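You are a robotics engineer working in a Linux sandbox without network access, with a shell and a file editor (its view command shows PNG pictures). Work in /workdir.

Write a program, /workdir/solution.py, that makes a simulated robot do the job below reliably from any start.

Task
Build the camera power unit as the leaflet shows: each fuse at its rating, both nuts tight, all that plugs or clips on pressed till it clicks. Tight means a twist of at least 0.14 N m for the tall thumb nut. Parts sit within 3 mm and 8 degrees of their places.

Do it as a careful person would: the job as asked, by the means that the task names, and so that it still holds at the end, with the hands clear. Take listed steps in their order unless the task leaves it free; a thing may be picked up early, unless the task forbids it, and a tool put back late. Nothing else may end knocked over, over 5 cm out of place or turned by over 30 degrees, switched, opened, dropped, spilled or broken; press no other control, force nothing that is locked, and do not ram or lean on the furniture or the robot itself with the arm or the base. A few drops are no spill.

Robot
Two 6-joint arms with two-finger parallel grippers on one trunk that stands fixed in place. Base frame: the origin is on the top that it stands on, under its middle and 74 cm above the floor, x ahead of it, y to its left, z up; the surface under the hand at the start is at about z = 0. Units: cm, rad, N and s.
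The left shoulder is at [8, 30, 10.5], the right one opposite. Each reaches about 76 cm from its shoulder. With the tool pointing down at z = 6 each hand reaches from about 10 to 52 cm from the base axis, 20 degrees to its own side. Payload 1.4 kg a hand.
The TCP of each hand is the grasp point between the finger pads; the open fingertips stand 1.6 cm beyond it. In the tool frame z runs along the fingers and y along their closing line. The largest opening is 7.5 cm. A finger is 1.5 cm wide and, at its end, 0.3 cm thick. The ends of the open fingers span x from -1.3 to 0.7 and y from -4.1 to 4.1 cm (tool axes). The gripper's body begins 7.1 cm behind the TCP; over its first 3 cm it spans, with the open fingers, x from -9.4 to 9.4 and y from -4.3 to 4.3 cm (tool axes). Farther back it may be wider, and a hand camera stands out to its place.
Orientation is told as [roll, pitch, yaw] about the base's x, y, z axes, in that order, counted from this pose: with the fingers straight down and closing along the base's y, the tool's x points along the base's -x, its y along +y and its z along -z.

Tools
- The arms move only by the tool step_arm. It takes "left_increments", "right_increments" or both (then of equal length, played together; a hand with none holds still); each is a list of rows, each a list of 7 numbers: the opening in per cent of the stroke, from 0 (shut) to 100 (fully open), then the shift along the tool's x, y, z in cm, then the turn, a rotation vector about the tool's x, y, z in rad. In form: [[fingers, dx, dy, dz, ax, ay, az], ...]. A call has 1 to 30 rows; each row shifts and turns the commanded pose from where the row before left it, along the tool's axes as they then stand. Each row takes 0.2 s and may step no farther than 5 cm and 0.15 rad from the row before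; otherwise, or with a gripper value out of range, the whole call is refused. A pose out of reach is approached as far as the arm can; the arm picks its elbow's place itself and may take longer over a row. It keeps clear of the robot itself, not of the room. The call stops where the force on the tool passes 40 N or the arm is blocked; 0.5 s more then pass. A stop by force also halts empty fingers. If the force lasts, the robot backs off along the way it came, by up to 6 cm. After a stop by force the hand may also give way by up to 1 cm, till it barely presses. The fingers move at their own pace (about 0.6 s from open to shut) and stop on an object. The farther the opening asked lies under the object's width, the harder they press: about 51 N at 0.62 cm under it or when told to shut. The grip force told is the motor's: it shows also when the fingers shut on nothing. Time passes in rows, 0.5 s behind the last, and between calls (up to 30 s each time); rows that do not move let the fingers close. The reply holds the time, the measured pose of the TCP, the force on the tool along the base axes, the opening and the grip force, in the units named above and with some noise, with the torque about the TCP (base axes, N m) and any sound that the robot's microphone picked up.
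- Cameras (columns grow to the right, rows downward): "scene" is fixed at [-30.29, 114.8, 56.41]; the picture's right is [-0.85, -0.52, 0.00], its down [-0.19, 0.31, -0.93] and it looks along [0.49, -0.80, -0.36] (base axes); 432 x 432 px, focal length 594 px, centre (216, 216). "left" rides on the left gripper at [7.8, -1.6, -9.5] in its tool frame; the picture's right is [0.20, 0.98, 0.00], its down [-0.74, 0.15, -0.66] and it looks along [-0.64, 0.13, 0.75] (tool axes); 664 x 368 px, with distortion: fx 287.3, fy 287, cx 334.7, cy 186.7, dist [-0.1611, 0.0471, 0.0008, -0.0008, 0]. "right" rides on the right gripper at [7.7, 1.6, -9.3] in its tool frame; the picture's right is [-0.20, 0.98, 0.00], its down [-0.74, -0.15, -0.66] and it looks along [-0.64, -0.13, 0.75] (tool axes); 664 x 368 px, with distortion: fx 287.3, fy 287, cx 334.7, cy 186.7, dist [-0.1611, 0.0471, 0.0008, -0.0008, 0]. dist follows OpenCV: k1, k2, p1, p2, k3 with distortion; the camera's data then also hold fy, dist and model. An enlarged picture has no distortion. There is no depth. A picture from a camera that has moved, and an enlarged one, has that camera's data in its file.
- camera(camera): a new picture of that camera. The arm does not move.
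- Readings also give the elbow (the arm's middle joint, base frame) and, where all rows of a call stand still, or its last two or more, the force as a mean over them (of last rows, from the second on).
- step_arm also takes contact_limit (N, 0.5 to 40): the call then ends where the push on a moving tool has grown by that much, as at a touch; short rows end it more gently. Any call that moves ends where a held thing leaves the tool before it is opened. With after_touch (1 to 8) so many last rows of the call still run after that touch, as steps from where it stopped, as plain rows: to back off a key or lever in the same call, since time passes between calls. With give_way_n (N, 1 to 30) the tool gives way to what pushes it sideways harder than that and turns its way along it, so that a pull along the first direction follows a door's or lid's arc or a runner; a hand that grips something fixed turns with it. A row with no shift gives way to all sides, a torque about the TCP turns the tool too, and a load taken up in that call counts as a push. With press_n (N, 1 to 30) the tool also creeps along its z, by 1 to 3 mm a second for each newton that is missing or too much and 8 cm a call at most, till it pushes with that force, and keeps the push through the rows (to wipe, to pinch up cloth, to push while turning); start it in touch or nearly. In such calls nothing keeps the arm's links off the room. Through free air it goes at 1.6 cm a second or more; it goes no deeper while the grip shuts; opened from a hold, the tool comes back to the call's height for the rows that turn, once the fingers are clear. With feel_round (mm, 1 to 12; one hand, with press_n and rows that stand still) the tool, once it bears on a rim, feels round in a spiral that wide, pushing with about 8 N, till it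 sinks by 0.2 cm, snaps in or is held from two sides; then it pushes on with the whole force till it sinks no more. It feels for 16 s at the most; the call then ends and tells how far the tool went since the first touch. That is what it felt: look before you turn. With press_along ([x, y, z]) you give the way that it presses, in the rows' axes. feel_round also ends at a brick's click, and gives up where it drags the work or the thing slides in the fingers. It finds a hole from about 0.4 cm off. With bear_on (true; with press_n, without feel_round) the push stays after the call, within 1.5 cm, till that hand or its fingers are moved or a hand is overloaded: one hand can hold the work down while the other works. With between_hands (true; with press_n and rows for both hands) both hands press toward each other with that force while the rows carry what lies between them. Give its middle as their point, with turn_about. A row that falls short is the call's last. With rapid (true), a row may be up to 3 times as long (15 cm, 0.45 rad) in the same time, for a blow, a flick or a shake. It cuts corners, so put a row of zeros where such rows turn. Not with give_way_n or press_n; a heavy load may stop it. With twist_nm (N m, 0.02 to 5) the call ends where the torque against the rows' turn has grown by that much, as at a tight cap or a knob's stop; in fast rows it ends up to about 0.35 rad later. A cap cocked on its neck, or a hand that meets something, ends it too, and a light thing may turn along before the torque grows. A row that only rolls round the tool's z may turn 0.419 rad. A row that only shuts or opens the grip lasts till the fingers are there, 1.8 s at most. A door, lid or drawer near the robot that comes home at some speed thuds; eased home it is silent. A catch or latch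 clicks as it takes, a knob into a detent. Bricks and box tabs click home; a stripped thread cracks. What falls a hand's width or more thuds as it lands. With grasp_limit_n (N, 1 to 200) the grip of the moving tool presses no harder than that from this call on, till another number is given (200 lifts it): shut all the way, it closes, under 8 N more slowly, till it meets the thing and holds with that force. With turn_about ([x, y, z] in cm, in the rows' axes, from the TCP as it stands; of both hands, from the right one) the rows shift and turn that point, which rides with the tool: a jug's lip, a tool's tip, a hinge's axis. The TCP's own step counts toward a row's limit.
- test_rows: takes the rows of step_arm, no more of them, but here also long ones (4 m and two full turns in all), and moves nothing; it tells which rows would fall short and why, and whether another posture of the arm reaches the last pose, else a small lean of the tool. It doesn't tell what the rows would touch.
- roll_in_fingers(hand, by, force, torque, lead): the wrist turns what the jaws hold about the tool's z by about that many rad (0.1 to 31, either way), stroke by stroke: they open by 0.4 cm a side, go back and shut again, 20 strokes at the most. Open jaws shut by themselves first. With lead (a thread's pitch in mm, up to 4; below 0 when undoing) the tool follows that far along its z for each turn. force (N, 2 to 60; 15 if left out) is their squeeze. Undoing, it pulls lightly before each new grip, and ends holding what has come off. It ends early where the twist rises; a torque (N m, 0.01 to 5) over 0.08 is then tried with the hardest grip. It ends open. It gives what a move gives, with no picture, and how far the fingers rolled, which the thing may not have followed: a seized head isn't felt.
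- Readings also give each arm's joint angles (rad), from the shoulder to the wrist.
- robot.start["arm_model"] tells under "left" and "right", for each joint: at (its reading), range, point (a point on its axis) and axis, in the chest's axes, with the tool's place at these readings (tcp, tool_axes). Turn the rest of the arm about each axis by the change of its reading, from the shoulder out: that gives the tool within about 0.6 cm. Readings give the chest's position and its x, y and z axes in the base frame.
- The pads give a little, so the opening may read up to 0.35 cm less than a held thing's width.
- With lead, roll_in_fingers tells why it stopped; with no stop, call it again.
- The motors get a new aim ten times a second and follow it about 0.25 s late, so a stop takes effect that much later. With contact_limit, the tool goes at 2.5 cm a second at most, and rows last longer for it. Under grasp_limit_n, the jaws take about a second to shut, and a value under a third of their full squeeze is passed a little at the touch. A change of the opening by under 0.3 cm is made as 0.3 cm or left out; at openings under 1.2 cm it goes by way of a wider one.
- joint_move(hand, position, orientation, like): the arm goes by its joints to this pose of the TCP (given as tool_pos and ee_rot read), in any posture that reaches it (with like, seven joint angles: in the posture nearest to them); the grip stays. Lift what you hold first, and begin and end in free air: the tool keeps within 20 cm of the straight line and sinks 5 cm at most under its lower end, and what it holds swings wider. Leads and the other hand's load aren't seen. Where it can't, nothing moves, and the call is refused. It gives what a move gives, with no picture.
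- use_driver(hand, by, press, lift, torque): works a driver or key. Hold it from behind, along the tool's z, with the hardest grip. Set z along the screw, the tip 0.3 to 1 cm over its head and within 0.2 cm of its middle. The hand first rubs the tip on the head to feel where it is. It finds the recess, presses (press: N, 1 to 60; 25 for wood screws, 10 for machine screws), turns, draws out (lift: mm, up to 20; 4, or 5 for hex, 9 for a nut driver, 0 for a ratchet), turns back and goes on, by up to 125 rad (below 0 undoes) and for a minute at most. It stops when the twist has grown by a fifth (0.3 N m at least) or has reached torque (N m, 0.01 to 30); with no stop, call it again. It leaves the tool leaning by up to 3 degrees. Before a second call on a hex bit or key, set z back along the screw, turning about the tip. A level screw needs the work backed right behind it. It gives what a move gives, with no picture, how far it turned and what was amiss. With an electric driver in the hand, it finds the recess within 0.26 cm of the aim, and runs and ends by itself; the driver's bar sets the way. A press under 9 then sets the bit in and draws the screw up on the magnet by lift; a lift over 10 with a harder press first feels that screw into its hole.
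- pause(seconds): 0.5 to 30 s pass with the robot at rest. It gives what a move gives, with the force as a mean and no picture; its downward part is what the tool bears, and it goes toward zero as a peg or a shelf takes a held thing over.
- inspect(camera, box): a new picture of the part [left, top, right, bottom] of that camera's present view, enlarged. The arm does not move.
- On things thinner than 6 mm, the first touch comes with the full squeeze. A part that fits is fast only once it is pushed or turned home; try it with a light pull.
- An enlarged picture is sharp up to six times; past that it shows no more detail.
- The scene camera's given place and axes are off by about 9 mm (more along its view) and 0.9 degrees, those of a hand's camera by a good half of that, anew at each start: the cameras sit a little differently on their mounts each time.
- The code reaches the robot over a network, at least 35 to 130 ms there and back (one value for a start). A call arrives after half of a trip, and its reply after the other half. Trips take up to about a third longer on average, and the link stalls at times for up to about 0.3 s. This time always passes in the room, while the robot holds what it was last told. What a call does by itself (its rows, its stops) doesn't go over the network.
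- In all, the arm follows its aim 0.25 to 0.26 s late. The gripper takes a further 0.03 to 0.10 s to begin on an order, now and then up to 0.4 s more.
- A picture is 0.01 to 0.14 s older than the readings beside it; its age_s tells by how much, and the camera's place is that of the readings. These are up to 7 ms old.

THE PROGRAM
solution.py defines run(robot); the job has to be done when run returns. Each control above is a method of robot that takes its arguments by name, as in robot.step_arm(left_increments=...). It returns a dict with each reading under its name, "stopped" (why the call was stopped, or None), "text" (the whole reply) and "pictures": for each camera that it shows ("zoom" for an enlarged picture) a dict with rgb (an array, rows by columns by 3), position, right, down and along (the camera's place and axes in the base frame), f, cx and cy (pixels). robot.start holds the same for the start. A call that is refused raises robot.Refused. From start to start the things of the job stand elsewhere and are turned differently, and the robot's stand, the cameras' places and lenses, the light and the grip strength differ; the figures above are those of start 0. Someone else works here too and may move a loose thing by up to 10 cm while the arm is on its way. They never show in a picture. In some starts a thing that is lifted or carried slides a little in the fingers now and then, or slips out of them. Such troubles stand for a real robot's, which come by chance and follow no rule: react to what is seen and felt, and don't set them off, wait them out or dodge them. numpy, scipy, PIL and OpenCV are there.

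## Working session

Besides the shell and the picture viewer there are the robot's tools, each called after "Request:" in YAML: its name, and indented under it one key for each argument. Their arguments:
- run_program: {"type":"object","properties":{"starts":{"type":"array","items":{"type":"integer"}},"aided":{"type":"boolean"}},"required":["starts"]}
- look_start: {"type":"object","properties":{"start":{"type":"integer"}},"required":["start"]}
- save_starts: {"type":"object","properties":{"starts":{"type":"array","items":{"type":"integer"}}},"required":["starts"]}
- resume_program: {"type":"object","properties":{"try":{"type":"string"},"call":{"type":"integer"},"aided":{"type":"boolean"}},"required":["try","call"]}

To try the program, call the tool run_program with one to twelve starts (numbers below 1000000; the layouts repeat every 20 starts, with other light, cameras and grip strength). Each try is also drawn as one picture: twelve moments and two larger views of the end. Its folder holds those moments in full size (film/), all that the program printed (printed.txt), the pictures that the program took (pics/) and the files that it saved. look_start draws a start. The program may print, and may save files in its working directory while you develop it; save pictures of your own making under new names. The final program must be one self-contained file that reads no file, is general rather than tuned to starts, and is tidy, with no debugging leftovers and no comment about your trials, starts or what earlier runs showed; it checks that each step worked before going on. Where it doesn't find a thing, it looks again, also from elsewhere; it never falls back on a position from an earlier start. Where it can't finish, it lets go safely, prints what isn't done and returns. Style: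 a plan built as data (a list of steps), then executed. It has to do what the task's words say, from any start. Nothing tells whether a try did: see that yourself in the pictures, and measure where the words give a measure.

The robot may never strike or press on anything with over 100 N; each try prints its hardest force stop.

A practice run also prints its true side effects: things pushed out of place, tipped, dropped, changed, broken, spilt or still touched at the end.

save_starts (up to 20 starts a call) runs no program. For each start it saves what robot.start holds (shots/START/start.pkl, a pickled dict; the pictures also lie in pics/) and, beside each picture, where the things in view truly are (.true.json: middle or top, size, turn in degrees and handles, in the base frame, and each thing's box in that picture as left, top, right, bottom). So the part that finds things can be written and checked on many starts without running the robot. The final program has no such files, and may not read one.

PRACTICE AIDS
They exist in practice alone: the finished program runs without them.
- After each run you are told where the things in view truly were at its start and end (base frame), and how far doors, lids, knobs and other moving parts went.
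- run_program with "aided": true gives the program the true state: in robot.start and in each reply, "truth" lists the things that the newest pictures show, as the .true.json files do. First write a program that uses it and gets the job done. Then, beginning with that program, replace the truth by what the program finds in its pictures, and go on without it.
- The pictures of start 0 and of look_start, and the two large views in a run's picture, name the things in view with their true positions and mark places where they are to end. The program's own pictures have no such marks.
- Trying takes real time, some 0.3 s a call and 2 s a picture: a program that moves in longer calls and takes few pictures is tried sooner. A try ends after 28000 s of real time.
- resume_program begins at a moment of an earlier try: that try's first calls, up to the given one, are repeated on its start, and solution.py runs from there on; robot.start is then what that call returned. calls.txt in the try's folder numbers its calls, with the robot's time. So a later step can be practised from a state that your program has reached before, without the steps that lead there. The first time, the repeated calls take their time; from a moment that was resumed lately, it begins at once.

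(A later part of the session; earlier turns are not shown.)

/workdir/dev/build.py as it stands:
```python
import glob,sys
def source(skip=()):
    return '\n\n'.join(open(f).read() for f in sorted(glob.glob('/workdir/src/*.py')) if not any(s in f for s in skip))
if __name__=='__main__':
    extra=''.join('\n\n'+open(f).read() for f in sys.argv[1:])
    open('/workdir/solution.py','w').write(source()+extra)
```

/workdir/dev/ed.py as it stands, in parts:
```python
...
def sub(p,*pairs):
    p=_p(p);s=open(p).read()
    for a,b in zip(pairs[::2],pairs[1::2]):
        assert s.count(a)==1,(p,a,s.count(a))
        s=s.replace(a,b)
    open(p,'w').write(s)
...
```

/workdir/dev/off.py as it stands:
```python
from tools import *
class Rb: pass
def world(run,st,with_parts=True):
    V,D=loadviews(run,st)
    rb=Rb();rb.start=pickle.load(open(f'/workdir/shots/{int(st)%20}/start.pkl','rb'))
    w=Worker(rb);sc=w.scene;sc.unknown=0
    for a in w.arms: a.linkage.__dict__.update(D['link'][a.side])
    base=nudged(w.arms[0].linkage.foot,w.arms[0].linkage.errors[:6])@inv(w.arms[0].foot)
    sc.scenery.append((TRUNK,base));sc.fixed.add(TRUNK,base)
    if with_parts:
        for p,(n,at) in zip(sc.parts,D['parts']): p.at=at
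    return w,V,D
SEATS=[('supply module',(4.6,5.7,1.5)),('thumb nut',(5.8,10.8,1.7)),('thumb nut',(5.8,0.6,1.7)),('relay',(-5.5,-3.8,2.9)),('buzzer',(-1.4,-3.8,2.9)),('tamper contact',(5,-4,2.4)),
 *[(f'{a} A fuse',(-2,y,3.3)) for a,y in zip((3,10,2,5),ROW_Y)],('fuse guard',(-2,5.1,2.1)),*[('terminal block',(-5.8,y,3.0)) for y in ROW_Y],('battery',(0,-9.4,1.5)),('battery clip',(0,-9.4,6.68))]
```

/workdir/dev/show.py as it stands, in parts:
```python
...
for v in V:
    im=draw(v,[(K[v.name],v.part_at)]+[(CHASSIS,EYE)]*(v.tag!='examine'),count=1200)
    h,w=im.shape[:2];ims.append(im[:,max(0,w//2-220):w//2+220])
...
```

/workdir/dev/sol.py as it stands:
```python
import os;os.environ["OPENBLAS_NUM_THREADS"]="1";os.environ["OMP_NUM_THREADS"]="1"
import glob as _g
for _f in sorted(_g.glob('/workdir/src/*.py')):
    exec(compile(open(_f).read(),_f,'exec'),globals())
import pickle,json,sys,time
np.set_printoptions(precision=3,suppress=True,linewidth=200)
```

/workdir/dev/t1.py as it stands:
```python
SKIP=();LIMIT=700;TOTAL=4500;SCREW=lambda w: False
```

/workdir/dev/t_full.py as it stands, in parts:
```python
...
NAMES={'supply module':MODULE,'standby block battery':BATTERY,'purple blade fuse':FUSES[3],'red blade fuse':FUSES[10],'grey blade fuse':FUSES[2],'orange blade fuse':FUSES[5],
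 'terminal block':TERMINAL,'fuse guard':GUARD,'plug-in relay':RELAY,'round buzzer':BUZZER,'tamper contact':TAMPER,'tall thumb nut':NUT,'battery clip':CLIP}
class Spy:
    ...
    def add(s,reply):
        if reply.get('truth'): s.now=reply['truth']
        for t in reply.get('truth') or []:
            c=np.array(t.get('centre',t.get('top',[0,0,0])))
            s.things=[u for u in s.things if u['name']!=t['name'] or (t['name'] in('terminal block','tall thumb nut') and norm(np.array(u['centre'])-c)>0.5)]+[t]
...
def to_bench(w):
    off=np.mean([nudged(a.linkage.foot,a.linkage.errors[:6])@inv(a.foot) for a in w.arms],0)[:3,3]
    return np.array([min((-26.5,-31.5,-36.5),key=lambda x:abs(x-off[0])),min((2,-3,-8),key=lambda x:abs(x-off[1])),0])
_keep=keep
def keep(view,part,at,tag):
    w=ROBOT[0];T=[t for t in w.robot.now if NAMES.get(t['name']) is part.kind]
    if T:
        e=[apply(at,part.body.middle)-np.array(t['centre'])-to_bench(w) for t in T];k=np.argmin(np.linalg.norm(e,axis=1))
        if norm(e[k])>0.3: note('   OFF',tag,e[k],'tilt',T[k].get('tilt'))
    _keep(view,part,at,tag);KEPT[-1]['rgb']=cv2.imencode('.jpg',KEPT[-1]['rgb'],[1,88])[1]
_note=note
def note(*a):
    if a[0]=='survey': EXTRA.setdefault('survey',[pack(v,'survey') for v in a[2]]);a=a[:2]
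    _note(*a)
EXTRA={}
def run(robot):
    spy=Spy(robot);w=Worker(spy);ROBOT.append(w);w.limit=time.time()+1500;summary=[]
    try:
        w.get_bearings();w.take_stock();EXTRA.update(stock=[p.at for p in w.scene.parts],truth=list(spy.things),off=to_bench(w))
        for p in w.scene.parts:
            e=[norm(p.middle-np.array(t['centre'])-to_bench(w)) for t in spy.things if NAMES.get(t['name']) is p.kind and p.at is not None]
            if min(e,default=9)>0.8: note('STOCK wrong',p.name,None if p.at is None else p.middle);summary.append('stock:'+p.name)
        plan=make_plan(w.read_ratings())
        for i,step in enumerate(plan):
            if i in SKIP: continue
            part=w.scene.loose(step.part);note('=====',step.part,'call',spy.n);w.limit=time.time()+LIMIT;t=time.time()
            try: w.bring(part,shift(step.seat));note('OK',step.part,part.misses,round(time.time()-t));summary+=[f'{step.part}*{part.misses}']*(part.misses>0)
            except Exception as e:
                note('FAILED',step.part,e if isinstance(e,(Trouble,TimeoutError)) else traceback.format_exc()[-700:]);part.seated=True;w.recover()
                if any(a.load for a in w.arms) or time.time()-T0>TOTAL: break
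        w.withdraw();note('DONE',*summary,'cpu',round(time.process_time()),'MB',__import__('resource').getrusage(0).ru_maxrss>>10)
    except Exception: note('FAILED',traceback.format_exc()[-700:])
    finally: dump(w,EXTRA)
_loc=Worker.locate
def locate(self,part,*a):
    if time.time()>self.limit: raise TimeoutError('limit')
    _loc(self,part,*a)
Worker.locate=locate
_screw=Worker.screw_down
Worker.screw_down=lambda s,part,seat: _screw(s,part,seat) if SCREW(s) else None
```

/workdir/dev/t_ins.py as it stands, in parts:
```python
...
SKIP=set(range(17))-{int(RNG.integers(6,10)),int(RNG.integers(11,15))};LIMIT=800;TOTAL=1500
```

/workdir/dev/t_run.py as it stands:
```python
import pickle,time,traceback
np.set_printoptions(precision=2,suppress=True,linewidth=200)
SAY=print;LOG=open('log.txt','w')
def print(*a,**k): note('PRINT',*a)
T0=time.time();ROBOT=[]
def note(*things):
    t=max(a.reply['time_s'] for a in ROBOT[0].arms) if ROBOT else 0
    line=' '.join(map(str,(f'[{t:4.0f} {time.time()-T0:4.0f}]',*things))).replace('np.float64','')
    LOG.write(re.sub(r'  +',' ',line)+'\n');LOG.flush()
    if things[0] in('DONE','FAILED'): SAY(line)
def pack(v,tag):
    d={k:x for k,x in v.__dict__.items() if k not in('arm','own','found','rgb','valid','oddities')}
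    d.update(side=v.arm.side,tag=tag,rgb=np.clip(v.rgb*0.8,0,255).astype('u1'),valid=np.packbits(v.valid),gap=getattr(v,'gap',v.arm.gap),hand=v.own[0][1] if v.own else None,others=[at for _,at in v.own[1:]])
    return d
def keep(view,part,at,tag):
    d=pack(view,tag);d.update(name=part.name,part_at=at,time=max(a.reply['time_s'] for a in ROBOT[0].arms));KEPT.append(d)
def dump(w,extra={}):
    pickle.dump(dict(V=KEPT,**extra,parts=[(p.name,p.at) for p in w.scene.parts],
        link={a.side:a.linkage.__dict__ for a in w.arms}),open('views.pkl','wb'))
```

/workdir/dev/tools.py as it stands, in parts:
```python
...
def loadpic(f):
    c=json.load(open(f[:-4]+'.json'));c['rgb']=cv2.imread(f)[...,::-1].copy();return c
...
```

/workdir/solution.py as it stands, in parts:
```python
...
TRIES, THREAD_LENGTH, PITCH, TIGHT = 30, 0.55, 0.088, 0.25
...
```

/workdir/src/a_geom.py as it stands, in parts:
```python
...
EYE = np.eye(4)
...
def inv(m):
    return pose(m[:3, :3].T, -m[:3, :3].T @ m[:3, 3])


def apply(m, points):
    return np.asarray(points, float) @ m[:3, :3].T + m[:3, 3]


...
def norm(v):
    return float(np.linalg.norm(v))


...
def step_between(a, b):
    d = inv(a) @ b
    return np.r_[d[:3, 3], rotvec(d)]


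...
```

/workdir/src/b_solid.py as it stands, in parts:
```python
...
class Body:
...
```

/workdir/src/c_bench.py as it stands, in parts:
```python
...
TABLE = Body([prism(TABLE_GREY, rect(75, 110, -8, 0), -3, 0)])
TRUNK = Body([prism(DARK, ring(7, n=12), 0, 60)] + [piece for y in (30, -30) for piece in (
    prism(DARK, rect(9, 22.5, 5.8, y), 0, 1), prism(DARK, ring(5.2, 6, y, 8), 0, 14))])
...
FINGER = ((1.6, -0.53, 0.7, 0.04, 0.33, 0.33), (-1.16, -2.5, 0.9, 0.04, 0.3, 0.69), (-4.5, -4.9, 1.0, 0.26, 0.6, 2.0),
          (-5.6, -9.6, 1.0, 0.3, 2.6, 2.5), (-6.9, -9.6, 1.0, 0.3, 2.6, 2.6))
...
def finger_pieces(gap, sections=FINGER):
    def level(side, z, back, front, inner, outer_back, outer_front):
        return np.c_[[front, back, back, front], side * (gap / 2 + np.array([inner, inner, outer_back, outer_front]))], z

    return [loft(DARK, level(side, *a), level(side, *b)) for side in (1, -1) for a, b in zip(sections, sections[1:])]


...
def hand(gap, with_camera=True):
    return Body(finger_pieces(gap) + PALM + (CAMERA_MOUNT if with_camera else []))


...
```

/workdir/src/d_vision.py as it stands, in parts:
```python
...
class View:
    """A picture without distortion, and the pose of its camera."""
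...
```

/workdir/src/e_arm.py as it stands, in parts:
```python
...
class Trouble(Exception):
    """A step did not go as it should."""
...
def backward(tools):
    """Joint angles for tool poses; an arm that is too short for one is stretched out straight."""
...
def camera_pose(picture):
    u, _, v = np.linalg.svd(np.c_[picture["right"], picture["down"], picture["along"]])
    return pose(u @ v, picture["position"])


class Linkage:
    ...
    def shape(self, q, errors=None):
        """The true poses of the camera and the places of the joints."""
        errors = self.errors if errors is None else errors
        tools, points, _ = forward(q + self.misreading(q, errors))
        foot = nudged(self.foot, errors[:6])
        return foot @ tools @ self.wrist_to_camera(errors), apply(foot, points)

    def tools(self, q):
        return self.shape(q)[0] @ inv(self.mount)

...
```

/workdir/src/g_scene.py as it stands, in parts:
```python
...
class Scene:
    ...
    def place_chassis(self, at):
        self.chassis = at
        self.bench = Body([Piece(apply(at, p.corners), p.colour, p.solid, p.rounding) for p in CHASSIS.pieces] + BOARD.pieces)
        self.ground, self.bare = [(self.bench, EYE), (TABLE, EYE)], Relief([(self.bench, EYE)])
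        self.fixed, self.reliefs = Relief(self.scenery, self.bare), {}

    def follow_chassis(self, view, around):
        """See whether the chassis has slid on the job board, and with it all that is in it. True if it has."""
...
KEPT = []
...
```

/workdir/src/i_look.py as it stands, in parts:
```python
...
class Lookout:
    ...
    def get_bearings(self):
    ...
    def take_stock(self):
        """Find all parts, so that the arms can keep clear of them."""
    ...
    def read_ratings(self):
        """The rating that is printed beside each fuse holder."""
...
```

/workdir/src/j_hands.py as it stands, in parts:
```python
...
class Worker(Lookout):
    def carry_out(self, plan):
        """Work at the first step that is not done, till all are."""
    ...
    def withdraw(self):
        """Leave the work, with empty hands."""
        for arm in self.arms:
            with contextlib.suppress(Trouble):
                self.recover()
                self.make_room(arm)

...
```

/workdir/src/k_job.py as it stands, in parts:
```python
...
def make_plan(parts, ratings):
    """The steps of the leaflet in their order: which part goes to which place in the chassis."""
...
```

```bash
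cd /workdir/dev; python3 - <<'E'
from ed import *
s=open('t_full.py').read()
a=s.index('_keep=keep')
s=s[:a]+'''_keep=keep
class Named:
    def __init__(s,name): s.name=name
def keep(view,part,at,tag):
    w=ROBOT[0]
    if isinstance(part,Body): part=Named('fingers %.2f'%view.arm.other.gap)
    else:
        T=[t for t in w.robot.now if NAMES.get(t['name']) is part.kind]
        if T:
            e=[apply(at,part.body.middle)-np.array(t['centre'])-to_bench(w) for t in T];k=np.argmin(np.linalg.norm(e,axis=1))
            if norm(e[k])>0.3: note('   OFF',tag,e[k],'tilt',T[k].get('tilt'))
    _keep(view,part,at,tag);KEPT[-1]['rgb']=cv2.imencode('.jpg',KEPT[-1]['rgb'],[1,88])[1]
_note=note
def note(*a):
    if a[0]=='survey': EXTRA.setdefault('survey',[pack(v,'survey') for v in a[2]]);a=a[:2]
    if a[0]=='    said' and (not a[2].strip(' |') or a[3] in('camera','inspect') and 'heard' not in a[2]): return
    _note(*a)
EXTRA={};SPENT={};SUMMARY=[]
_advance=Worker.advance
def advance(w,part,place):
    if time.time()-T0>TOTAL: raise TimeoutError('total')
    if part not in SPENT: SPENT[part]=0;note('=====',part.name,'call',w.robot.n)
    if SPENT[part]>LIMIT or part.tries>=TRIES-1:
        note('FAILED',part.name,'limit');part.seated=True;return
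    t=w.arms[0].reply['time_s'],w.arms[1].reply['time_s']
    try: _advance(w,part,place)
    except Trouble: raise
    except Exception:
        note('FAILED',part.name,traceback.format_exc()[-600:]);SPENT[part]+=LIMIT/2
        raise Trouble('bug')
    finally: SPENT[part]+=max(a.reply['time_s'] for a in w.arms)-max(t)
Worker.advance=advance
def run(robot):
    spy=Spy(robot);w=Worker(spy);ROBOT.append(w)
    try:
        w.get_bearings();w.take_stock();EXTRA.update(stock=[p.at for p in w.scene.parts],truth=list(spy.things),off=to_bench(w))
        for p in w.scene.parts if spy.things else []:
            e=[norm(p.middle-np.array(t['centre'])-to_bench(w)) for t in spy.things if NAMES.get(t['name']) is p.kind and p.at is not None]
            if min(e,default=9)>0.8: note('STOCK wrong',p.name,None if p.at is None else p.middle);SUMMARY.append('stock:'+p.name)
        plan=make_plan(w.scene.parts,w.read_ratings())
        for i in SKIP: plan[i].part.seated=True
        try: w.carry_out(plan)
        except (Trouble,TimeoutError) as e: note('FAILED',e)
        w.withdraw();note('DONE',*SUMMARY,*[f'{p.name}*{p.misses}' for p in w.scene.parts if p.misses],'cpu',round(time.process_time()),'MB',__import__('resource').getrusage(0).ru_maxrss>>10)
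    except Exception: note('FAILED',traceback.format_exc()[-700:])
    finally: dump(w,EXTRA)
_screw=Worker.screw_down
Worker.screw_down=lambda s,part,seat: _screw(s,part,seat) if SCREW(s) else None
'''
open('t_full.py','w').write(s)
sub('off.py','sc.scenery.append((TRUNK,base));sc.fixed.add(TRUNK,base)','sc.scenery.append((TRUNK,base));sc.place_chassis(EYE)') if False else None
s=open('off.py').read().replace('sc.fixed.add(TRUNK,base)','sc.place_chassis(EYE)');open('off.py','w').write(s)
s=open('show.py').read().replace("K[v.name]","K.get(v.name) or Body(finger_pieces(float(v.name.split()[1]),FINGER[:3]))");open('show.py','w').write(s)
E
cat ed.py; cat b_det.py; cat x_ch.py; sed -n 1,117p tools.py | cut -c1-160 | grep -n "def "; cat ../src/h_grasp.py
```

```text
def _p(p):
    if not p.endswith(('.py','.md','.sh')): p+='.py'
    return '/workdir/'+(p if '/' in p else 'src/'+p)
def sub(p,*pairs):
    p=_p(p);s=open(p).read()
    for a,b in zip(pairs[::2],pairs[1::2]):
        assert s.count(a)==1,(p,a,s.count(a))
        s=s.replace(a,b)
    open(p,'w').write(s)
def span(p,a,b,new):
    """replace from a up to (not including) b"""
    p=_p(p);s=open(p).read()
    assert s.count(a)==1,(p,a,s.count(a))
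    i=s.index(a);j=s.index(b,i+1) if b else len(s)
    open(p,'w').write(s[:i]+new+s[j:])
"""Offline benchmark of the stock-taking against stock/S.pkl"""
from stock import *
RUNS={**{s:17 for s in range(8)},**{s:18 for s in range(8,16)},16:19}
def load(st):
    w,V,D=world(RUNS[st],st,False);w.scene.views=views_of(w,D);return w,D,pickle.load(open(f'stock/{st}.pkl','rb'))
if __name__=='__main__':
  for st in map(int,sys.argv[1:]):
    w,D,res=load(st);sc=w.scene;t=time.time();bad=[]
    for p in sc.parts:
        T=[r[1] for r in res if r[0]==p.name and r[1] is not None]
        F=sc.suspects(p,sc.views,4);ok=[bool(T) and min(norm((apply(at,p.body.middle)-q)[:2]) for q in T)<0.8+0.2*p.body.radius for m,at in F]
        good=max([m for (m,at),o in zip(F,ok) if o],default=0);fake=max([(m,tuple(apply(at,p.body.middle).round().astype(int).tolist())) for (m,at),o in zip(F,ok) if not o],default=(0,0))
        if good<0.85 or fake[0]>0.7: bad.append(f'{p.name}: {good:.2f} vs {fake[0]:.2f} {fake[1]};')
        p.at=F[0][1] if F and F[0][0]>LIKELY else None
    print(st,round(time.time()-t),*bad,flush=True)
# chassis against board in the wide pictures of runs
from off import *
BOARD=Body(board_pieces())
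def check(run,st,n=6):
    try: w,V,D=world(run,st,False)
    except Exception as e: print(run,st,'no',repr(e)[:40]);return
    d=f'/workdir/runs/{run:03d}_start{st}'
    fs=sorted([f for f in glob.glob(d+'/pics/*_left.png')+glob.glob(d+'/pics/*_right.png')],key=lambda f:int(f.split('/')[-1].split('_')[0]))[6:]
    out=[]
    for part in np.array_split(np.arange(len(fs)),n):
        for i in part[::-1][:6]:
            f=fs[i];a=w.arms['right' in f];p=loadpic(f)
            q=backward(inv(a.foot)@camera_pose(p)@inv(a.linkage.given_mount));a.q=q
            v=View(p,a.linkage.shape(q)[0]);v.own=[(hand(2.0,False),a.linkage.tools(q))]
            c=max((fit([v],CHASSIS,EYE,spread_of(EYE,(s,s,0.1),(0.005,0.005,s/20)),[(BOARD,EYE),(TABLE,EYE)],500) for s in(0.2,0.7)),key=lambda f:f.support)
            b=max((fit([v],BOARD,c.at,spread_of(EYE,(s,s,0.03),(0.002,0.002,s/20)),[(CHASSIS,c.at),(TABLE,EYE)],500) for s in(0.2,0.7)),key=lambda f:f.support)
            if min(c.support,b.support)>0.3 and min(c.count,b.count)>150 and np.sqrt(np.diag(b.spread)[:2]).max()<0.05:
                s=step_between(b.at,c.at);out.append(f'{f.split("/")[-1].split("_")[0]}:({s[0]:.2f} {s[1]:.2f} {s[5]*57:.1f})');break
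    print(run,st,*out,flush=True)
for a in sys.argv[1:]:
    r,s=a.split(':');check(int(r),s,4)
2:def campose(c):
4:def draw(view,items,scene=(),scale=1,count=1500):
14:def sheet(ims,out='/workdir/v/a.png',cols=3,labels=None,scale=1):
23:def calibrate(make,P,obs,free=None,iters=4,prior=0.3,count=700,wide=(2.5,1.5,1,0.7),verbose=True):
57:def loadpic(f):
59:def calibrate2(make,P,groups,free=None,iters=4,prior=0.1,count=700,wide=(2.5,1.5,1,0.7),pose_sd=(1,1,1,.2,.2,.2),pace=1):
97:    def __init__(s,P): s.__dict__.update(P)
98:def unpack(d):
101:def loadviews(run,start="*"):
104:def topdown(v,x0,x1,y0,y1,z,s=30,grid=1):
114:def crop(v,c,r,s=300,im=None):
# ======================================================================== grasps, and chains of them

HANDOVER_COST, HANDOVER_ROOM = 3.0, 0.4
HOVER, NUT_WIDTH, STROKE_STEP, TO_CAMERA = 2.5, 2.2, math.pi / 24, unit([7.8, 0, -10.5])
PAD = np.array([(x, 0, z) for z in np.arange(-1.1, 1.6, 0.09) for x in np.arange(-2.5, 1, 0.09)
                if np.interp(z, (-1.16, 1.6), (-2.5, -0.53)) < x < np.interp(z, (-1.16, 1.6), (0.9, 0.7))])


class Grasps:
    """The ways to hold a kind of part: tool poses in its frame, each with its width and a cost for a poor hold."""

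    def __init__(self, kind):
        found = [self.on_faces(kind, *grip) for grip in kind.grips]
        self.tools, self.widths, self.costs = (np.concatenate(x) for x in zip(*found))
        self.costs += 8 * np.maximum(self.tools[:, 2, :3] @ TO_CAMERA - 0.85, 0) * (kind.fastening == "thread")

    @staticmethod
    def on_faces(kind, low, high, axis):
        centre, half, closing = (low + high) / 2, (high - low) / 2, np.eye(3)[axis]
        tools = []
        for sign, bearing in itertools.product((1, -1), np.arange(48) * math.pi / 24):
            z = rot(closing * bearing) @ np.roll(closing, 1)
            turn = np.c_[np.cross(sign * closing, z), sign * closing, z]
            wide, _, deep = half @ np.abs(turn)
            aside = np.linspace(-0.7, 0.7, 5) * min(wide, 1.2) if wide < 4 else np.linspace(-4.5, 4.5, 7)
            aside = np.r_[aside, -wide - 0.25, wide + 0.1] if wide < 1.2 and axis < 2 else aside
            depths = np.arange(0.35, min(2 * deep + 0.3, 3.4), 0.11 + 0.06 * min(deep, 3)) - deep
            tools += [pose(turn, centre + turn @ (x, 0, depth - 1.6)) for x in aside for depth in depths]
        tools, width = np.array(tools), 2 * half[axis]
        touch = np.vstack([(np.abs(carried(some, PAD) - centre) <= half).all(2) for some in np.array_split(tools, 40)])
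        moments = np.vstack([some @ np.c_[PAD, (PAD ** 2).sum(1)] for some in np.array_split(touch, 40)]) / (touch.sum(1)[:, None] + 1e-6)
        radius = np.sqrt(np.maximum(moments[:, 3] - (moments[:, :3] ** 2).sum(1), 0))
        middle = (tools[:, :3, :3] @ moments[:, :3, None])[..., 0] + tools[:, :3, 3]
        lever = np.linalg.norm((middle - kind.body.middle * Z)[:, :2], axis=1)
        costs = 0.35 / np.maximum(radius, 0.05) + 0.5 * lever / (0.5 + kind.body.radius / 2)
        keep = radius > 0.17
        hand_at_work = np.vstack([hand_points(width + 0.6), Body(finger_pieces(width + 0.6, FINGER[:2])).outline(0.2)])
        for i in np.array_split(np.flatnonzero(keep), keep.sum() // 60 + 1):
            keep[i] = kind.body.clearance(carried(tools[i], hand_at_work).reshape(-1, 3), 0.3).reshape(len(i), -1).min(1) > 0.15
        return tools[keep], np.full(keep.sum(), width), costs[keep]


grasps = functools.lru_cache(None)(Grasps)


def open_gap(width, room):
    """How far the fingers stand apart round a part: with little (0), enough (1) or ample (2) room."""
    return min(width + (0.6, 1.1, 2.0)[room], STROKE)


def way_out(tools):
    """The steepest direction in which the open fingers slide off a part."""
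    closing = tools[..., :3, 1]
    return unit(Z - closing * closing[..., 2:])


def fitting(relief, tools, points, levels):
    """For each of many tool poses, whether these points of the hand keep clear."""
    tools, points, fits = np.float32(tools), np.float32(points), np.ones(len(tools), bool)
    for share in (slice(0, None, 16), slice(2, None, 4), slice(None)):
        for some in np.array_split(np.flatnonzero(fits), fits.sum() * len(points[share]) // 60000 + 1):
            fits[some] = relief.clear(carried(tools[some], points[share]), levels[share])
    return fits


def strain(arm, tools, widths, relief, taking, rise, watched=None):
    """A cost for each tool pose at a part: high where the arm or the hand has little room, or its camera a poor view of
    the watched place; infinite where it cannot be."""
    costs, steep = np.full(len(tools), np.inf), tools[:, 2, :3] @ TO_CAMERA
    i = np.flatnonzero((tools[:, 2, 2] < -0.3) & (np.abs(tools[:, 2, 1]) < 0.75))
    for width in np.unique(widths[i]):
        some = i[widths[i] == width]
        some = some[fitting(relief, tools[some], hand_points(open_gap(width, False))[::12], HAND_LEVELS[::12])]
        over = tools[some].copy()
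        over[:, :3, 3] += rise * way_out(over)
        q = arm.linkage.joints(np.array([tools[some], over]))
        spare = np.minimum(q - arm.low, arm.high - q).min((0, 2))
        some, q, spare = some[spare > 0.05], q[0, spare > 0.05], spare[spare > 0.05]
        fits = fitting(relief, tools[some], hand_points(open_gap(width, False)), HAND_LEVELS)
        fits[fits] = relief.clear(carried(tools[some[fits]], hand_points(width)[HAND_LEVELS < 2]), 0)
        some, spare, (cameras, joints) = some[fits], spare[fits], arm.linkage.shape(q[fits])
        cost = 0.05 / spare + 0.5 * (1 + tools[some, 2, 2]) + 1.5 * np.maximum(0.45 - steep[some], 0)
        if watched is not None:
            cost += 3.0 * ~relief.in_sight(cameras[:, :3, 3] + taking * HOVER * Z, watched)
        fits = relief.clear(arm.link_points(joints), -1) & arm.clear_of_itself(cameras, joints)
        some = some[fits]
        costs[some] = cost[fits]
        for more, cramped in enumerate((0.85, 0.24, 0.12) if taking else (0.9, 0.4, 0.2), not taking):
            fits = fitting(relief, tools[some], hand_points(open_gap(width, taking)), HAND_LEVELS + more)
            costs[some[~fits]] += cramped
            some = some[fits]
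    return costs


class Stop:
    """A pose where a part is taken or let go, with the cost of each grasp there for each arm.

    From a pose that is tipped about an axis, the part falls onto the stop that is given as then.
    """

    def __init__(self, arms, part, at, taking=True, sunk=False, risk=0.0, then=None, axis=None):
        kind, ways = part.kind, grasps(part.kind)
        self.at, self.choices, self.sunk, self.risk, self.then, self.costs, self.turns = at, at @ kind.alike, sunk, risk, then or self, {}, {}
        tools, widths = (self.choices[:, None] @ ways.tools).reshape(-1, 4, 4), np.tile(ways.widths, len(kind.alike))
        some = np.flatnonzero(np.abs(tools[:, :3, 1] @ axis) > 0.9) if then else slice(None)
        relief, watched = arms[0].scene.relief(part), apply(at, part.body.middle)
        watched[2] = max(relief.height(watched, 4) + 0.2, watched[2] * taking)
        for arm in arms:
            costs = np.full((len(kind.alike), len(ways.tools)), np.inf)
            costs.ravel()[some] = strain(arm, tools[some], widths[some], relief, taking, max(HOVER, sunk * kind.entry + 1), watched)
            fits = np.flatnonzero(np.isfinite(costs) * sunk * (not taking))
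            costs.ravel()[fits] += 2 * kind.rest * self.handicap(arm, tools[fits])
            self.costs[arm], self.turns[arm] = costs.min(0), costs.argmin(0)

    @staticmethod
    def handicap(arm, tools):
        """A cost for tool poses in which the arm cannot push a plug home, or sees it too flatly or steeply."""
        steep = tools[:, 2, :3] @ TO_CAMERA
        return 0.3 * np.maximum(28 - arm.strength(tools), 0) + 8 * np.maximum(0.55 - steep, 0) + 15 * np.maximum(steep - 0.86, 0)

    def pose(self, arm, grasp):
        return self.choices[self.turns[arm][grasp]]

    def tipped(self, part):
        """The stops at which the part stands on one of its edges and falls onto this one."""
        corners = apply(self.at, part.body.corners)
        for axis in (sign * axis for axis in self.at[:3, :3].T for sign in (1, -1) if abs(axis[2]) < 0.1):
            turn = spin(axis * min(0.4, 0.6 * math.atan2(np.ptp(corners @ np.cross(axis, Z)), np.ptp(corners[:, 2]))))
            edge = corners[apply(turn, corners)[:, 2].argmin()]
            yield Stop(list(self.costs), part, shift(edge) @ turn @ shift(-edge) @ self.at, False, risk=0.8, then=self, axis=axis)


class Hold:
    """One leg of a part's way: the arm, the part's pose in its hand, the poses where it takes it and lets it go, and how it then falls."""

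    def __init__(self, arm, part, grasp, start, goal, sunk=False, falls=EYE):
        ways = grasps(part.kind)
        self.arm, self.part, self.start, self.goal, self.sunk, self.falls = arm, part, start, goal, sunk, falls
        self.at, self.width, self.support = inv(ways.tools[grasp]), ways.widths[grasp], 0.0
        self.similar = np.einsum("kij,ij->k", ways.tools[:, :3, :3], ways.tools[grasp, :3, :3]) > 2.85


def awkwardness(arm, places):
    """How far places are from the distance at which an arm works best."""
    return np.abs(np.linalg.norm((places - arm.linkage.foot[:3, 3])[:, :2], axis=1) - 27)


def spots(arms, part, near):
    """Free, flat places to put a part down on its way: one for each arm and one for both."""
    relief, reach = arms[0].scene.relief(part), part.body.radius + 0.7
    grid = np.stack(np.meshgrid(np.arange(-19, 15.0), np.arange(-34, 35.0), [0.0]), -1).reshape(-1, 3)
    around = np.array([r * spin(Z * a)[:3, 0] for r in np.arange(0, reach + 0.3, 0.3) for a in np.arange(24) * math.pi / 12])
    heights = relief.height(grid[:, None] + around)
    grid[:, 2] = heights[:, 0]
    grid = grid[(np.ptp(heights, axis=1) < 0.05) & (grid[:, 2] < BOARD_TOP + 0.1)]
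    clutter = sum(np.minimum(relief.height(grid, level) - grid[:, 2], 5) for level in (-2, -1))
    off = [awkwardness(arm, grid) for arm in arms]
    return [grid[np.argmin(clutter + 0.3 * o + 0.04 * np.linalg.norm(grid - near, axis=1))] for o in (*off, np.max(off, 0))]


def lying_poses(part, place, yaws):
    """The poses in which a part lies steadily at a place."""
    turns = (yaws @ part.kind.rests[:part.kind.steady, None]).reshape(-1, 3, 3)
    found = [pose(turn, place) @ shift(-part.body.middle) for turn in turns]
    return [shift(Z * (place[2] - apply(at, part.body.corners)[:, 2].min())) @ at for at in found]


def lying_stops(arms, part):
    yaws = YAWS[::3] if len(part.kind.alike) == 1 else YAWS[:18:3]
    return [Stop(near, part, at) for place, near in zip(spots(arms, part, part.middle), ([arms[0]], [arms[1]], arms))
            for at in lying_poses(part, place, yaws)]


def plan_holds(arms, part, seat):
    """The cheapest chain of holds that brings a part from where it lies to its seat; empty if there is none."""
    ways = grasps(part.kind)
    first, last = Stop(arms, part, part.at), Stop(arms, part, seat, taking=False, sunk=True)
    if not any(np.isfinite(costs).any() for costs in first.costs.values()):
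        return []
    chains = {first: (0.0, [])}

    def extend(stops):
        """Add one more hold to the chains; gives the cost of the best one that ends in the seat."""
        for arm in arms:
            known = [stop for stop in chains if arm in stop.costs and stop is not last]
            table = np.array([chains[stop][0] + stop.costs[arm] for stop in known])
            taken = table.min(0) + ways.costs + part.shunned + 1
            for stop in (stop for stop in stops + [last] if arm in stop.costs):
                total = taken + stop.costs[arm] + stop.risk
                grasp = total.argmin()
                if total[grasp] < chains.get(stop.then, (np.inf,))[0]:
                    source = known[table[:, grasp].argmin()]
                    hold = Hold(arm, part, grasp, source.pose(arm, grasp), stop.pose(arm, grasp), stop.sunk, stop.then.at @ inv(stop.at))
                    chains[stop.then] = total[grasp], chains[source][1] + [hold]
        return chains.get(last, (np.inf,))[0]

    one_hold = 1.3 + ways.costs.min()
    if extend([]) > 2 * one_hold + 0.3:
        lying = lying_stops(arms, part)
        stops = lying + [Stop(arms, part, at, sunk=True, risk=0.8) for at in arms[0].scene.vacant_holders(part)]
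        if min(extend(stops) for _ in range(4)) > 3 * one_hold + 2:
            stops += [tipped for stop in lying[::2] for tipped in stop.tipped(part)]
            for _ in range(4):
                extend(stops)
    note("plan", part.name, last in chains and (round(chains[last][0], 2), [(h.arm.side[0], h.sunk, *(round(float((p @ inv(h.at))[2, :3] @ TO_CAMERA), 2) for p in (h.start, h.goal))) for h in chains[last][1]]))
    best = chains.get(last, (np.inf, []))
    if best[0] > 2 * one_hold + HANDOVER_COST:
        best = min(best, plan_handover(arms, part, first, last), key=lambda plan: plan[0])
        note("   with handover", round(best[0], 2), len(best[1]))
    return best[1]


def grasp_pairs(part, give_costs, take_costs):
    """Pairs of grasps that leave each other room, and the taker a view of the part; each after its cost."""
    ways = grasps(part.kind)
    give, take = (np.argsort(costs + RANDOM.uniform(0, 4, len(costs)))[:min(np.isfinite(costs).sum(), most)]
                  for costs, most in ((give_costs, 150), (take_costs, 200)))
    takers = [np.array([apply(ways.tools[b], hand_points(ways.widths[b] + more)[HAND_OUTLINE]) for b in take]) for more in (0, 1.1)]
    for a in give if len(take) else ():
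        undo, room = inv(ways.tools[a]), np.full(len(take), 1.0)
        for taker_open, taker_back, giver_open, giver_back in ((0, 0, 0, 0), (1, 0, 0, 0), (1, 1.5, 0, 0), (1, 3.5, 0, 0),
                                                               (0, 0, 0.6, 0), (0, 0, 0.6, 1.5), (0, 0, 0.6, 3.5)):
            fits, giver = room > HANDOVER_ROOM, hand(round(ways.widths[a] + giver_open, 1))
            placed = apply(undo, takers[taker_open][fits] - taker_back * ways.tools[take[fits], None, :3, 2]) + giver_back * Z
            room[fits] = np.minimum(room[fits], giver.clearance(placed.reshape(-1, 3), 1.0).reshape(placed.shape[:2]).min(1))
        costs = give_costs[a] + take_costs[take] + np.where(room > HANDOVER_ROOM, 4 * (1 - room), np.inf)
        giver = hand(round(ways.widths[a], 1))
        for k in np.argsort(costs)[:min((room > HANDOVER_ROOM).sum(), 4)]:
            eye = apply(undo @ ways.tools[take[k]], 12 * TO_CAMERA - 4 * Z)
            rays = apply(undo, part.kind.points) - eye
            hidden = np.mean(giver.cast(eye, unit(rays))[0] < np.linalg.norm(rays, axis=1))
            yield costs[k] + 4 * hidden ** 2, a, take[k]


def plan_handover(arms, part, first, last):
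    """Two holds that meet in the air, and their cost."""
    ways, relief = grasps(part.kind), arms[0].scene.relief(part)
    pairs = [(*pair, giver, taker) for giver, taker in itertools.permutations(arms)
             for pair in grasp_pairs(part, first.costs[giver] + ways.costs + part.shunned, last.costs[taker] + ways.costs)]
    for cost, a, b, giver, taker in sorted(pairs, key=lambda pair: pair[0])[:60]:
        meetings = poses(Rotation.random(4000, RANDOM).as_matrix(), RANDOM.uniform((-16, -22, 10), (2, 22, 20), (4000, 3)))
        tools = [(arm, meetings @ ways.tools[grasp] @ shift(-back * Z)) for arm, grasp in ((giver, a), (taker, b)) for back in (0, 5)]
        q = [arm.linkage.joints(tool) for arm, tool in tools]
        spare = np.min([np.minimum(some - arm.low, arm.high - some).min(1) for (arm, _), some in zip(tools, q)], 0)
        beside = np.clip(np.maximum(CHASSIS.low - meetings[:, :3, 3], meetings[:, :3, 3] - CHASSIS.high)[:, :2].max(1), 0, 6)
        merits = np.minimum(spare, 0.4) + 0.03 * beside + 0.15 * np.min([tool[:, 2, :3] @ TO_CAMERA for _, tool in tools], 0) - 9 * (spare < 0.2)
        for i in np.argsort(-merits)[:min((spare > 0.2).sum(), 20)]:
            links = [arm.link_points(arm.linkage.shape(some[i, None])[1])[0] for (arm, _), some in zip(tools, q)]
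            points = np.vstack([apply(tool[i], hand_points(4)) for _, tool in tools])
            if points[:, 2].min() > 9 and relief.clear(points - 2 * Z, -2) and relief.clear(np.vstack(links), -1) \
                    and all(arm.clear_of_itself(*arm.linkage.shape(some[i, None]))[0] for (arm, _), some in zip(tools, q)) \
                    and np.linalg.norm(links[0][:, None] - links[2], axis=2).min() > 16:
                return cost + HANDOVER_COST, [Hold(giver, part, a, first.pose(giver, a), meetings[i], None),
                                              Hold(taker, part, b, meetings[i], last.pose(taker, b), True)]
    return np.inf, []


def plan_shove(arms, part):
    """The arm, the pose of its shut fingers and their way, to shove a part to where it has more room."""
    scene, points, lengths = arms[0].scene, apply(part.at, part.kind.points), np.arange(0, 5.1, 0.25)
    under, over, shoves = scene.relief(part), scene.relief(), []
    for heading in YAWS[:, :, 0]:
        moved = points + lengths[:, None, None] * heading
        ground = under.height(moved)
        bump = np.maximum(ground - moved[..., 2], 0).max(1)
        clutter = np.mean([np.minimum(under.height(moved, level) - ground.min(1, keepdims=True), 2) for level in (5, 6, 7)], (0, 2))
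        clutter += 0.02 * lengths + 9 * (np.maximum.accumulate(bump) > bump[0] + 0.06) + 9 * (lengths < 1)
        clutter += 0.06 * np.min([awkwardness(arm, moved.mean(1)) for arm in arms], 0)
        behind = part.middle + heading * (((points - part.middle) @ heading).min() - 0.55)
        behind[2] = max(under.height(behind, 4) + 0.1, points[:, 2].min()) + 0.1
        if behind[2] < points[:, 2].max() - 0.25 and clutter.min() < 9:
            shoves.append((clutter.min() + RANDOM.uniform(0, 0.1 * part.misses), behind, heading, lengths[clutter.argmin()] + 0.3))
    for cost, tip, heading, length in sorted(shoves, key=lambda shove: shove[0]):
        facing = [rot(Z * (math.atan2(heading[1], heading[0]) + yaw)) for yaw in np.arange(-9, 9) * math.pi / 9 if abs(math.cos(yaw)) < 0.6]
        turns = np.array([turn @ rot(Y * lean) @ rot(X * cant) @ TOOL_DOWN
                          for turn in facing for lean in (0, -0.25, 0.25, -0.5, 0.5) for cant in (0, -0.3, 0.3)])
        tools = poses(turns, tip + Z * 0.6 * np.abs(turns[:, 2, :1]) - turns @ FINGERTIP)
        stages = [(over, 0.3 * Z)] + [(under, share * length * heading + 0.2 * Z) for share in (0.3, 0.65, 1)]
        costs = {arm: sum(strain(arm, shift(by) @ tools, np.full(len(tools), -0.5), relief, False, HOVER) for relief, by in stages)
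                 + 8 * np.abs(turns[:, 2, 0]) for arm in arms}
        arm = min(costs, key=lambda arm: costs[arm].min())
        if np.isfinite(costs[arm].min()):
            note("shove", part.name, part.middle, round(cost, 2), heading * length, arm.side)
            return arm, tools[costs[arm].argmin()], heading * length
    raise Trouble("there is no room to grip it or to shove it")


def plan_stroke(arms, part, seat):
    """The arm and the tool poses of the longest clockwise turn about a nut in its seat."""
    yaws, strokes = np.array([spin(-Z * k * STROKE_STEP) for k in range(48)]), []
    for arm, lean in itertools.product(arms, np.arange(-5, 6) * 0.13):
        turn = rot(Y * lean) @ TOOL_DOWN
        tip = Z * (part.body.high[2] - 0.8 + 0.55 * abs(lean)) + 0.25 * turn[:, 2] * (1, 1, 0)
        tools = seat @ yaws @ pose(turn, tip - turn @ FINGERTIP)
        fits = np.isfinite(strain(arm, tools, np.full(48, NUT_WIDTH + 0.6), arm.scene.relief(part), True, HOVER))
        runs = np.array([np.argmin(np.r_[np.roll(fits, -k), False]) for k in range(48)])
        count = min(runs.max(), 26)
        strokes.append((count - 8 * abs(lean), arm, np.roll(tools, -runs.argmax() - (runs.max() - count) // 2, 0)[:count]))
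    _, arm, tools = max(strokes, key=lambda stroke: stroke[0])
    if len(tools) < 6:
        raise Trouble("there is no room to turn it")
    return arm, tools
```

```bash
cd /workdir/dev; python3 -m pyflakes --version 2>&1 | head -1; (python3 b_plan.py 0 1 2 3 4 5 6 7 8 >o1 2>e1.txt &) ; time python3 b_plan.py 9 10 11 12 13 14 15 16 > o2 2>e2.txt; sleep 20; cat e1.txt e2.txt | cut -c1-260
```

```text
python3.13: No module named pyflakes
Still running in the background as job /tmp/bash_jobs.1000/bdcd7fd929c5 (pid 12617).
```

```bash
cd /workdir/dev; cat e1.txt e2.txt | cut -c1-260; ps aux | grep b_plan | head -3 | cut -c1-120
```

```text
0 89 l l L >r r >l l llLl lLl >r >l l >r >l >r r ?
1 91 l l R rr r >l Ll >r >r >r >l >r >l Ll rl r >l
2 75 ll l l r r >l lrl l lrl l >l >r >l >r >l r rR
3 87 lr L l r r Rr Ll l^Ll l lLl >l >r >r >r >r r rl
4 79 ll L r >l r >l l [10 A fuse [-0.2 34.3  1.3] up [-1.   0.  -0.2] shove [-4.   0.7  0. ]] lLl l rl >r ll rl >r r >l
5 84 lr r rR rr l >l >r ll >r llLl >l >l >r >l >r r >l
6 95 >r r r rr r >l Ll lr >r [5 A fuse [ 0.7 29.6  1.2] up [-1.  -0.   0.1] shove [ 2.8 -0.5  0. ]] >l l >r >l Ll r >l
7 95 l l l Rr Rr Rr lrl >r rl l >l >r rrl >l >r r >l
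8 94 ll l lL rr Rr Rr l l lLl l >l >r >r >l >r r >l
rss 1237 MB
9 106 ll l lR >l [buzzer [  5.5 -38.6   1.5] up [ 0.  -0.7 -0.7] shove [-4.2 -0.7  0. ]] >l >r >r l [5 A fuse [-3.7 27.5  1.4] up [-1.  -0.1  0.2] shove [1.2 2.  0. ]] >l >r >r >l Ll r >l
10 83 l r l >l r >l l >r l lrl >l >l >r >r >r r >l
11 65 l l l rr r >l >r >r l ll >l l >r >r >r r rR
12 80 ll l l rr r >l l ll >r [5 A fuse [ 0.4 29.8  1.9] up [ 1. -0.  0.] shove [5.  1.8 0. ]] >l >r >l l^ll >r l rR
13 89 lr L l r r >l >r lrl lrl l rl >l >r >r rl r >l
14 85 l l lL >l r >l l l ll l >l >r >r >r >l r >l
15 84 ll l l rr r >l Ll l rl l >l l >r >l >l r >l
16 89 l l l >l r >l Ll l l^Ll >r rl Ll >r >l >r r R
rss 1211 MB
agent    12649  0.0  0.0   4320  2672 ?        S    09:46   0:00 grep b_plan
```

```bash
cd /workdir/dev; cat > x_fc.py <<'E'
from off import *
import sol
def check(run,st,n=14):
    w,V,D=world(run,st,False);d=f'/workdir/runs/{run:03d}_start{st}'
    fs=sorted([f for f in glob.glob(d+'/pics/*_left.png')+glob.glob(d+'/pics/*_right.png')],key=lambda f:int(f.split('/')[-1].split('_')[0]))[20:]
    out=[];t=time.time()
    for f in fs[::max(len(fs)//n,1)]:
        a=w.arms['right' in f];p=loadpic(f)
        q=backward(inv(a.foot)@camera_pose(p)@inv(a.linkage.given_mount));a.q=q
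        v=View(p,a.linkage.shape(q)[0]);v.own=[(hand(2.0,False),a.linkage.tools(q))]
        r=w.scene.follow_chassis(v,[(TABLE,EYE)])
        if r: out.append((f.split('/')[-1].split('_')[0],step_between(EYE,w.scene.chassis)[[0,1,5]].round(2)))
    print(run,st,len(fs),round(time.time()-t),*out,flush=True)
sol.note=lambda *a:None
for a in sys.argv[1:]:
    r,s=a.split(':');check(int(r),s)
E
(timeout 280 python3 x_fc.py 28:222 28:232 28:243 28:251 >o1 2>&1 &); timeout 280 python3 x_fc.py 28:245 28:246 28:247 28:254 >o2 2>&1; sleep 5; cat o1 o2 | cut -c1-300
```

```text
28 222 27 5
28 232 25 4
28 243 30 3
28 251 25 4
28 245 29 3 ('310', array([-0.73,  0.29,  0.06]))
28 246 35 3
28 247 118 2
28 254 24 5
```

```bash
cd /workdir; echo 'SKIP=();LIMIT=600;TOTAL=3600;SCREW=lambda w: False' > dev/t1.py; python3 dev/build.py dev/t_run.py dev/t_full.py dev/t1.py; python3 -c "
import ast,builtins,sys
src=open('solution.py').read();t=ast.parse(src)
defined=set(dir(builtins))
for n in ast.walk(t):
    if isinstance(n,(ast.FunctionDef,ast.ClassDef)): defined.add(n.name)
    elif isinstance(n,ast.Name) and isinstance(n.ctx,ast.Store): defined.add(n.id)
    elif isinstance(n,ast.arg): defined.add(n.arg)
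    elif isinstance(n,ast.alias): defined.add((n.asname or n.name).split('.')[0])
    elif isinstance(n,ast.ExceptHandler) and n.name: defined.add(n.name)
print({n.id for n in ast.walk(t) if isinstance(n,ast.Name) and n.id not in defined})
attrs={n.attr for n in ast.walk(t) if isinstance(n,ast.Attribute) and isinstance(n.ctx,ast.Store)}|{n.name for n in ast.walk(t) if isinstance(n,ast.FunctionDef)}
print(sorted({n.attr for n in ast.walk(t) if isinstance(n,ast.Attribute) and n.attr not in attrs and not(isinstance(n.value,ast.Name) and n.value.id in('np','cv2','math','RANDOM','itertools','re','time'))}))
"
cat dev/win.sh
```

```text
set()
['BINS', 'CELL', 'CORNER', 'DOUBT', 'EDGES', 'FACES', 'MARGINS', 'PLAY', 'SHAPE', 'SIZE', 'STEP', 'T', '__dict__', 'accumulate', 'all', 'any', 'append', 'argmax', 'argmin', 'as_matrix', 'as_rotvec', 'astype', 'cholesky', 'copy', 'default_rng', 'dtype', 'equations', 'flush', 'format_exc', 'from_matrix', 'from_rotvec', 'fromkeys', 'get', 'getrusage', 'items', 'join', 'lru_cache', 'max', 'mean', 'min', 'namedtuple', 'ndim', 'neighbors', 'pop', 'random', 'ravel', 'replace', 'reshape', 'ru_maxrss', 'setdefault', 'simplices', 'solve', 'split', 'startswith', 'strip', 'sum', 'suppress', 'svd', 'tobytes', 'transpose', 'update', 'values', 'write']
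#!/bin/bash
# win.sh RUN START t0 t1 [grep -v pattern]
sed -E 's/^\[ *([0-9]+) +([0-9]+)\]/\1/' /workdir/runs/$1_start$2/log.txt | awk -v a=$3 -v b=$4 '$1>=a && $1<=b' | grep -v "${5:-anchor\|suspect\|in hand}" | sed -E 's/\(([-0-9.]+)\)/\1/g; s/-0\.([] ])/0\1/g; s/0\.([] ])/0\1/g; s/([^0-9])0\.([0-9])/\1.\2/g; s/ \]/]/g' | cut -c1-${W:-125}
```

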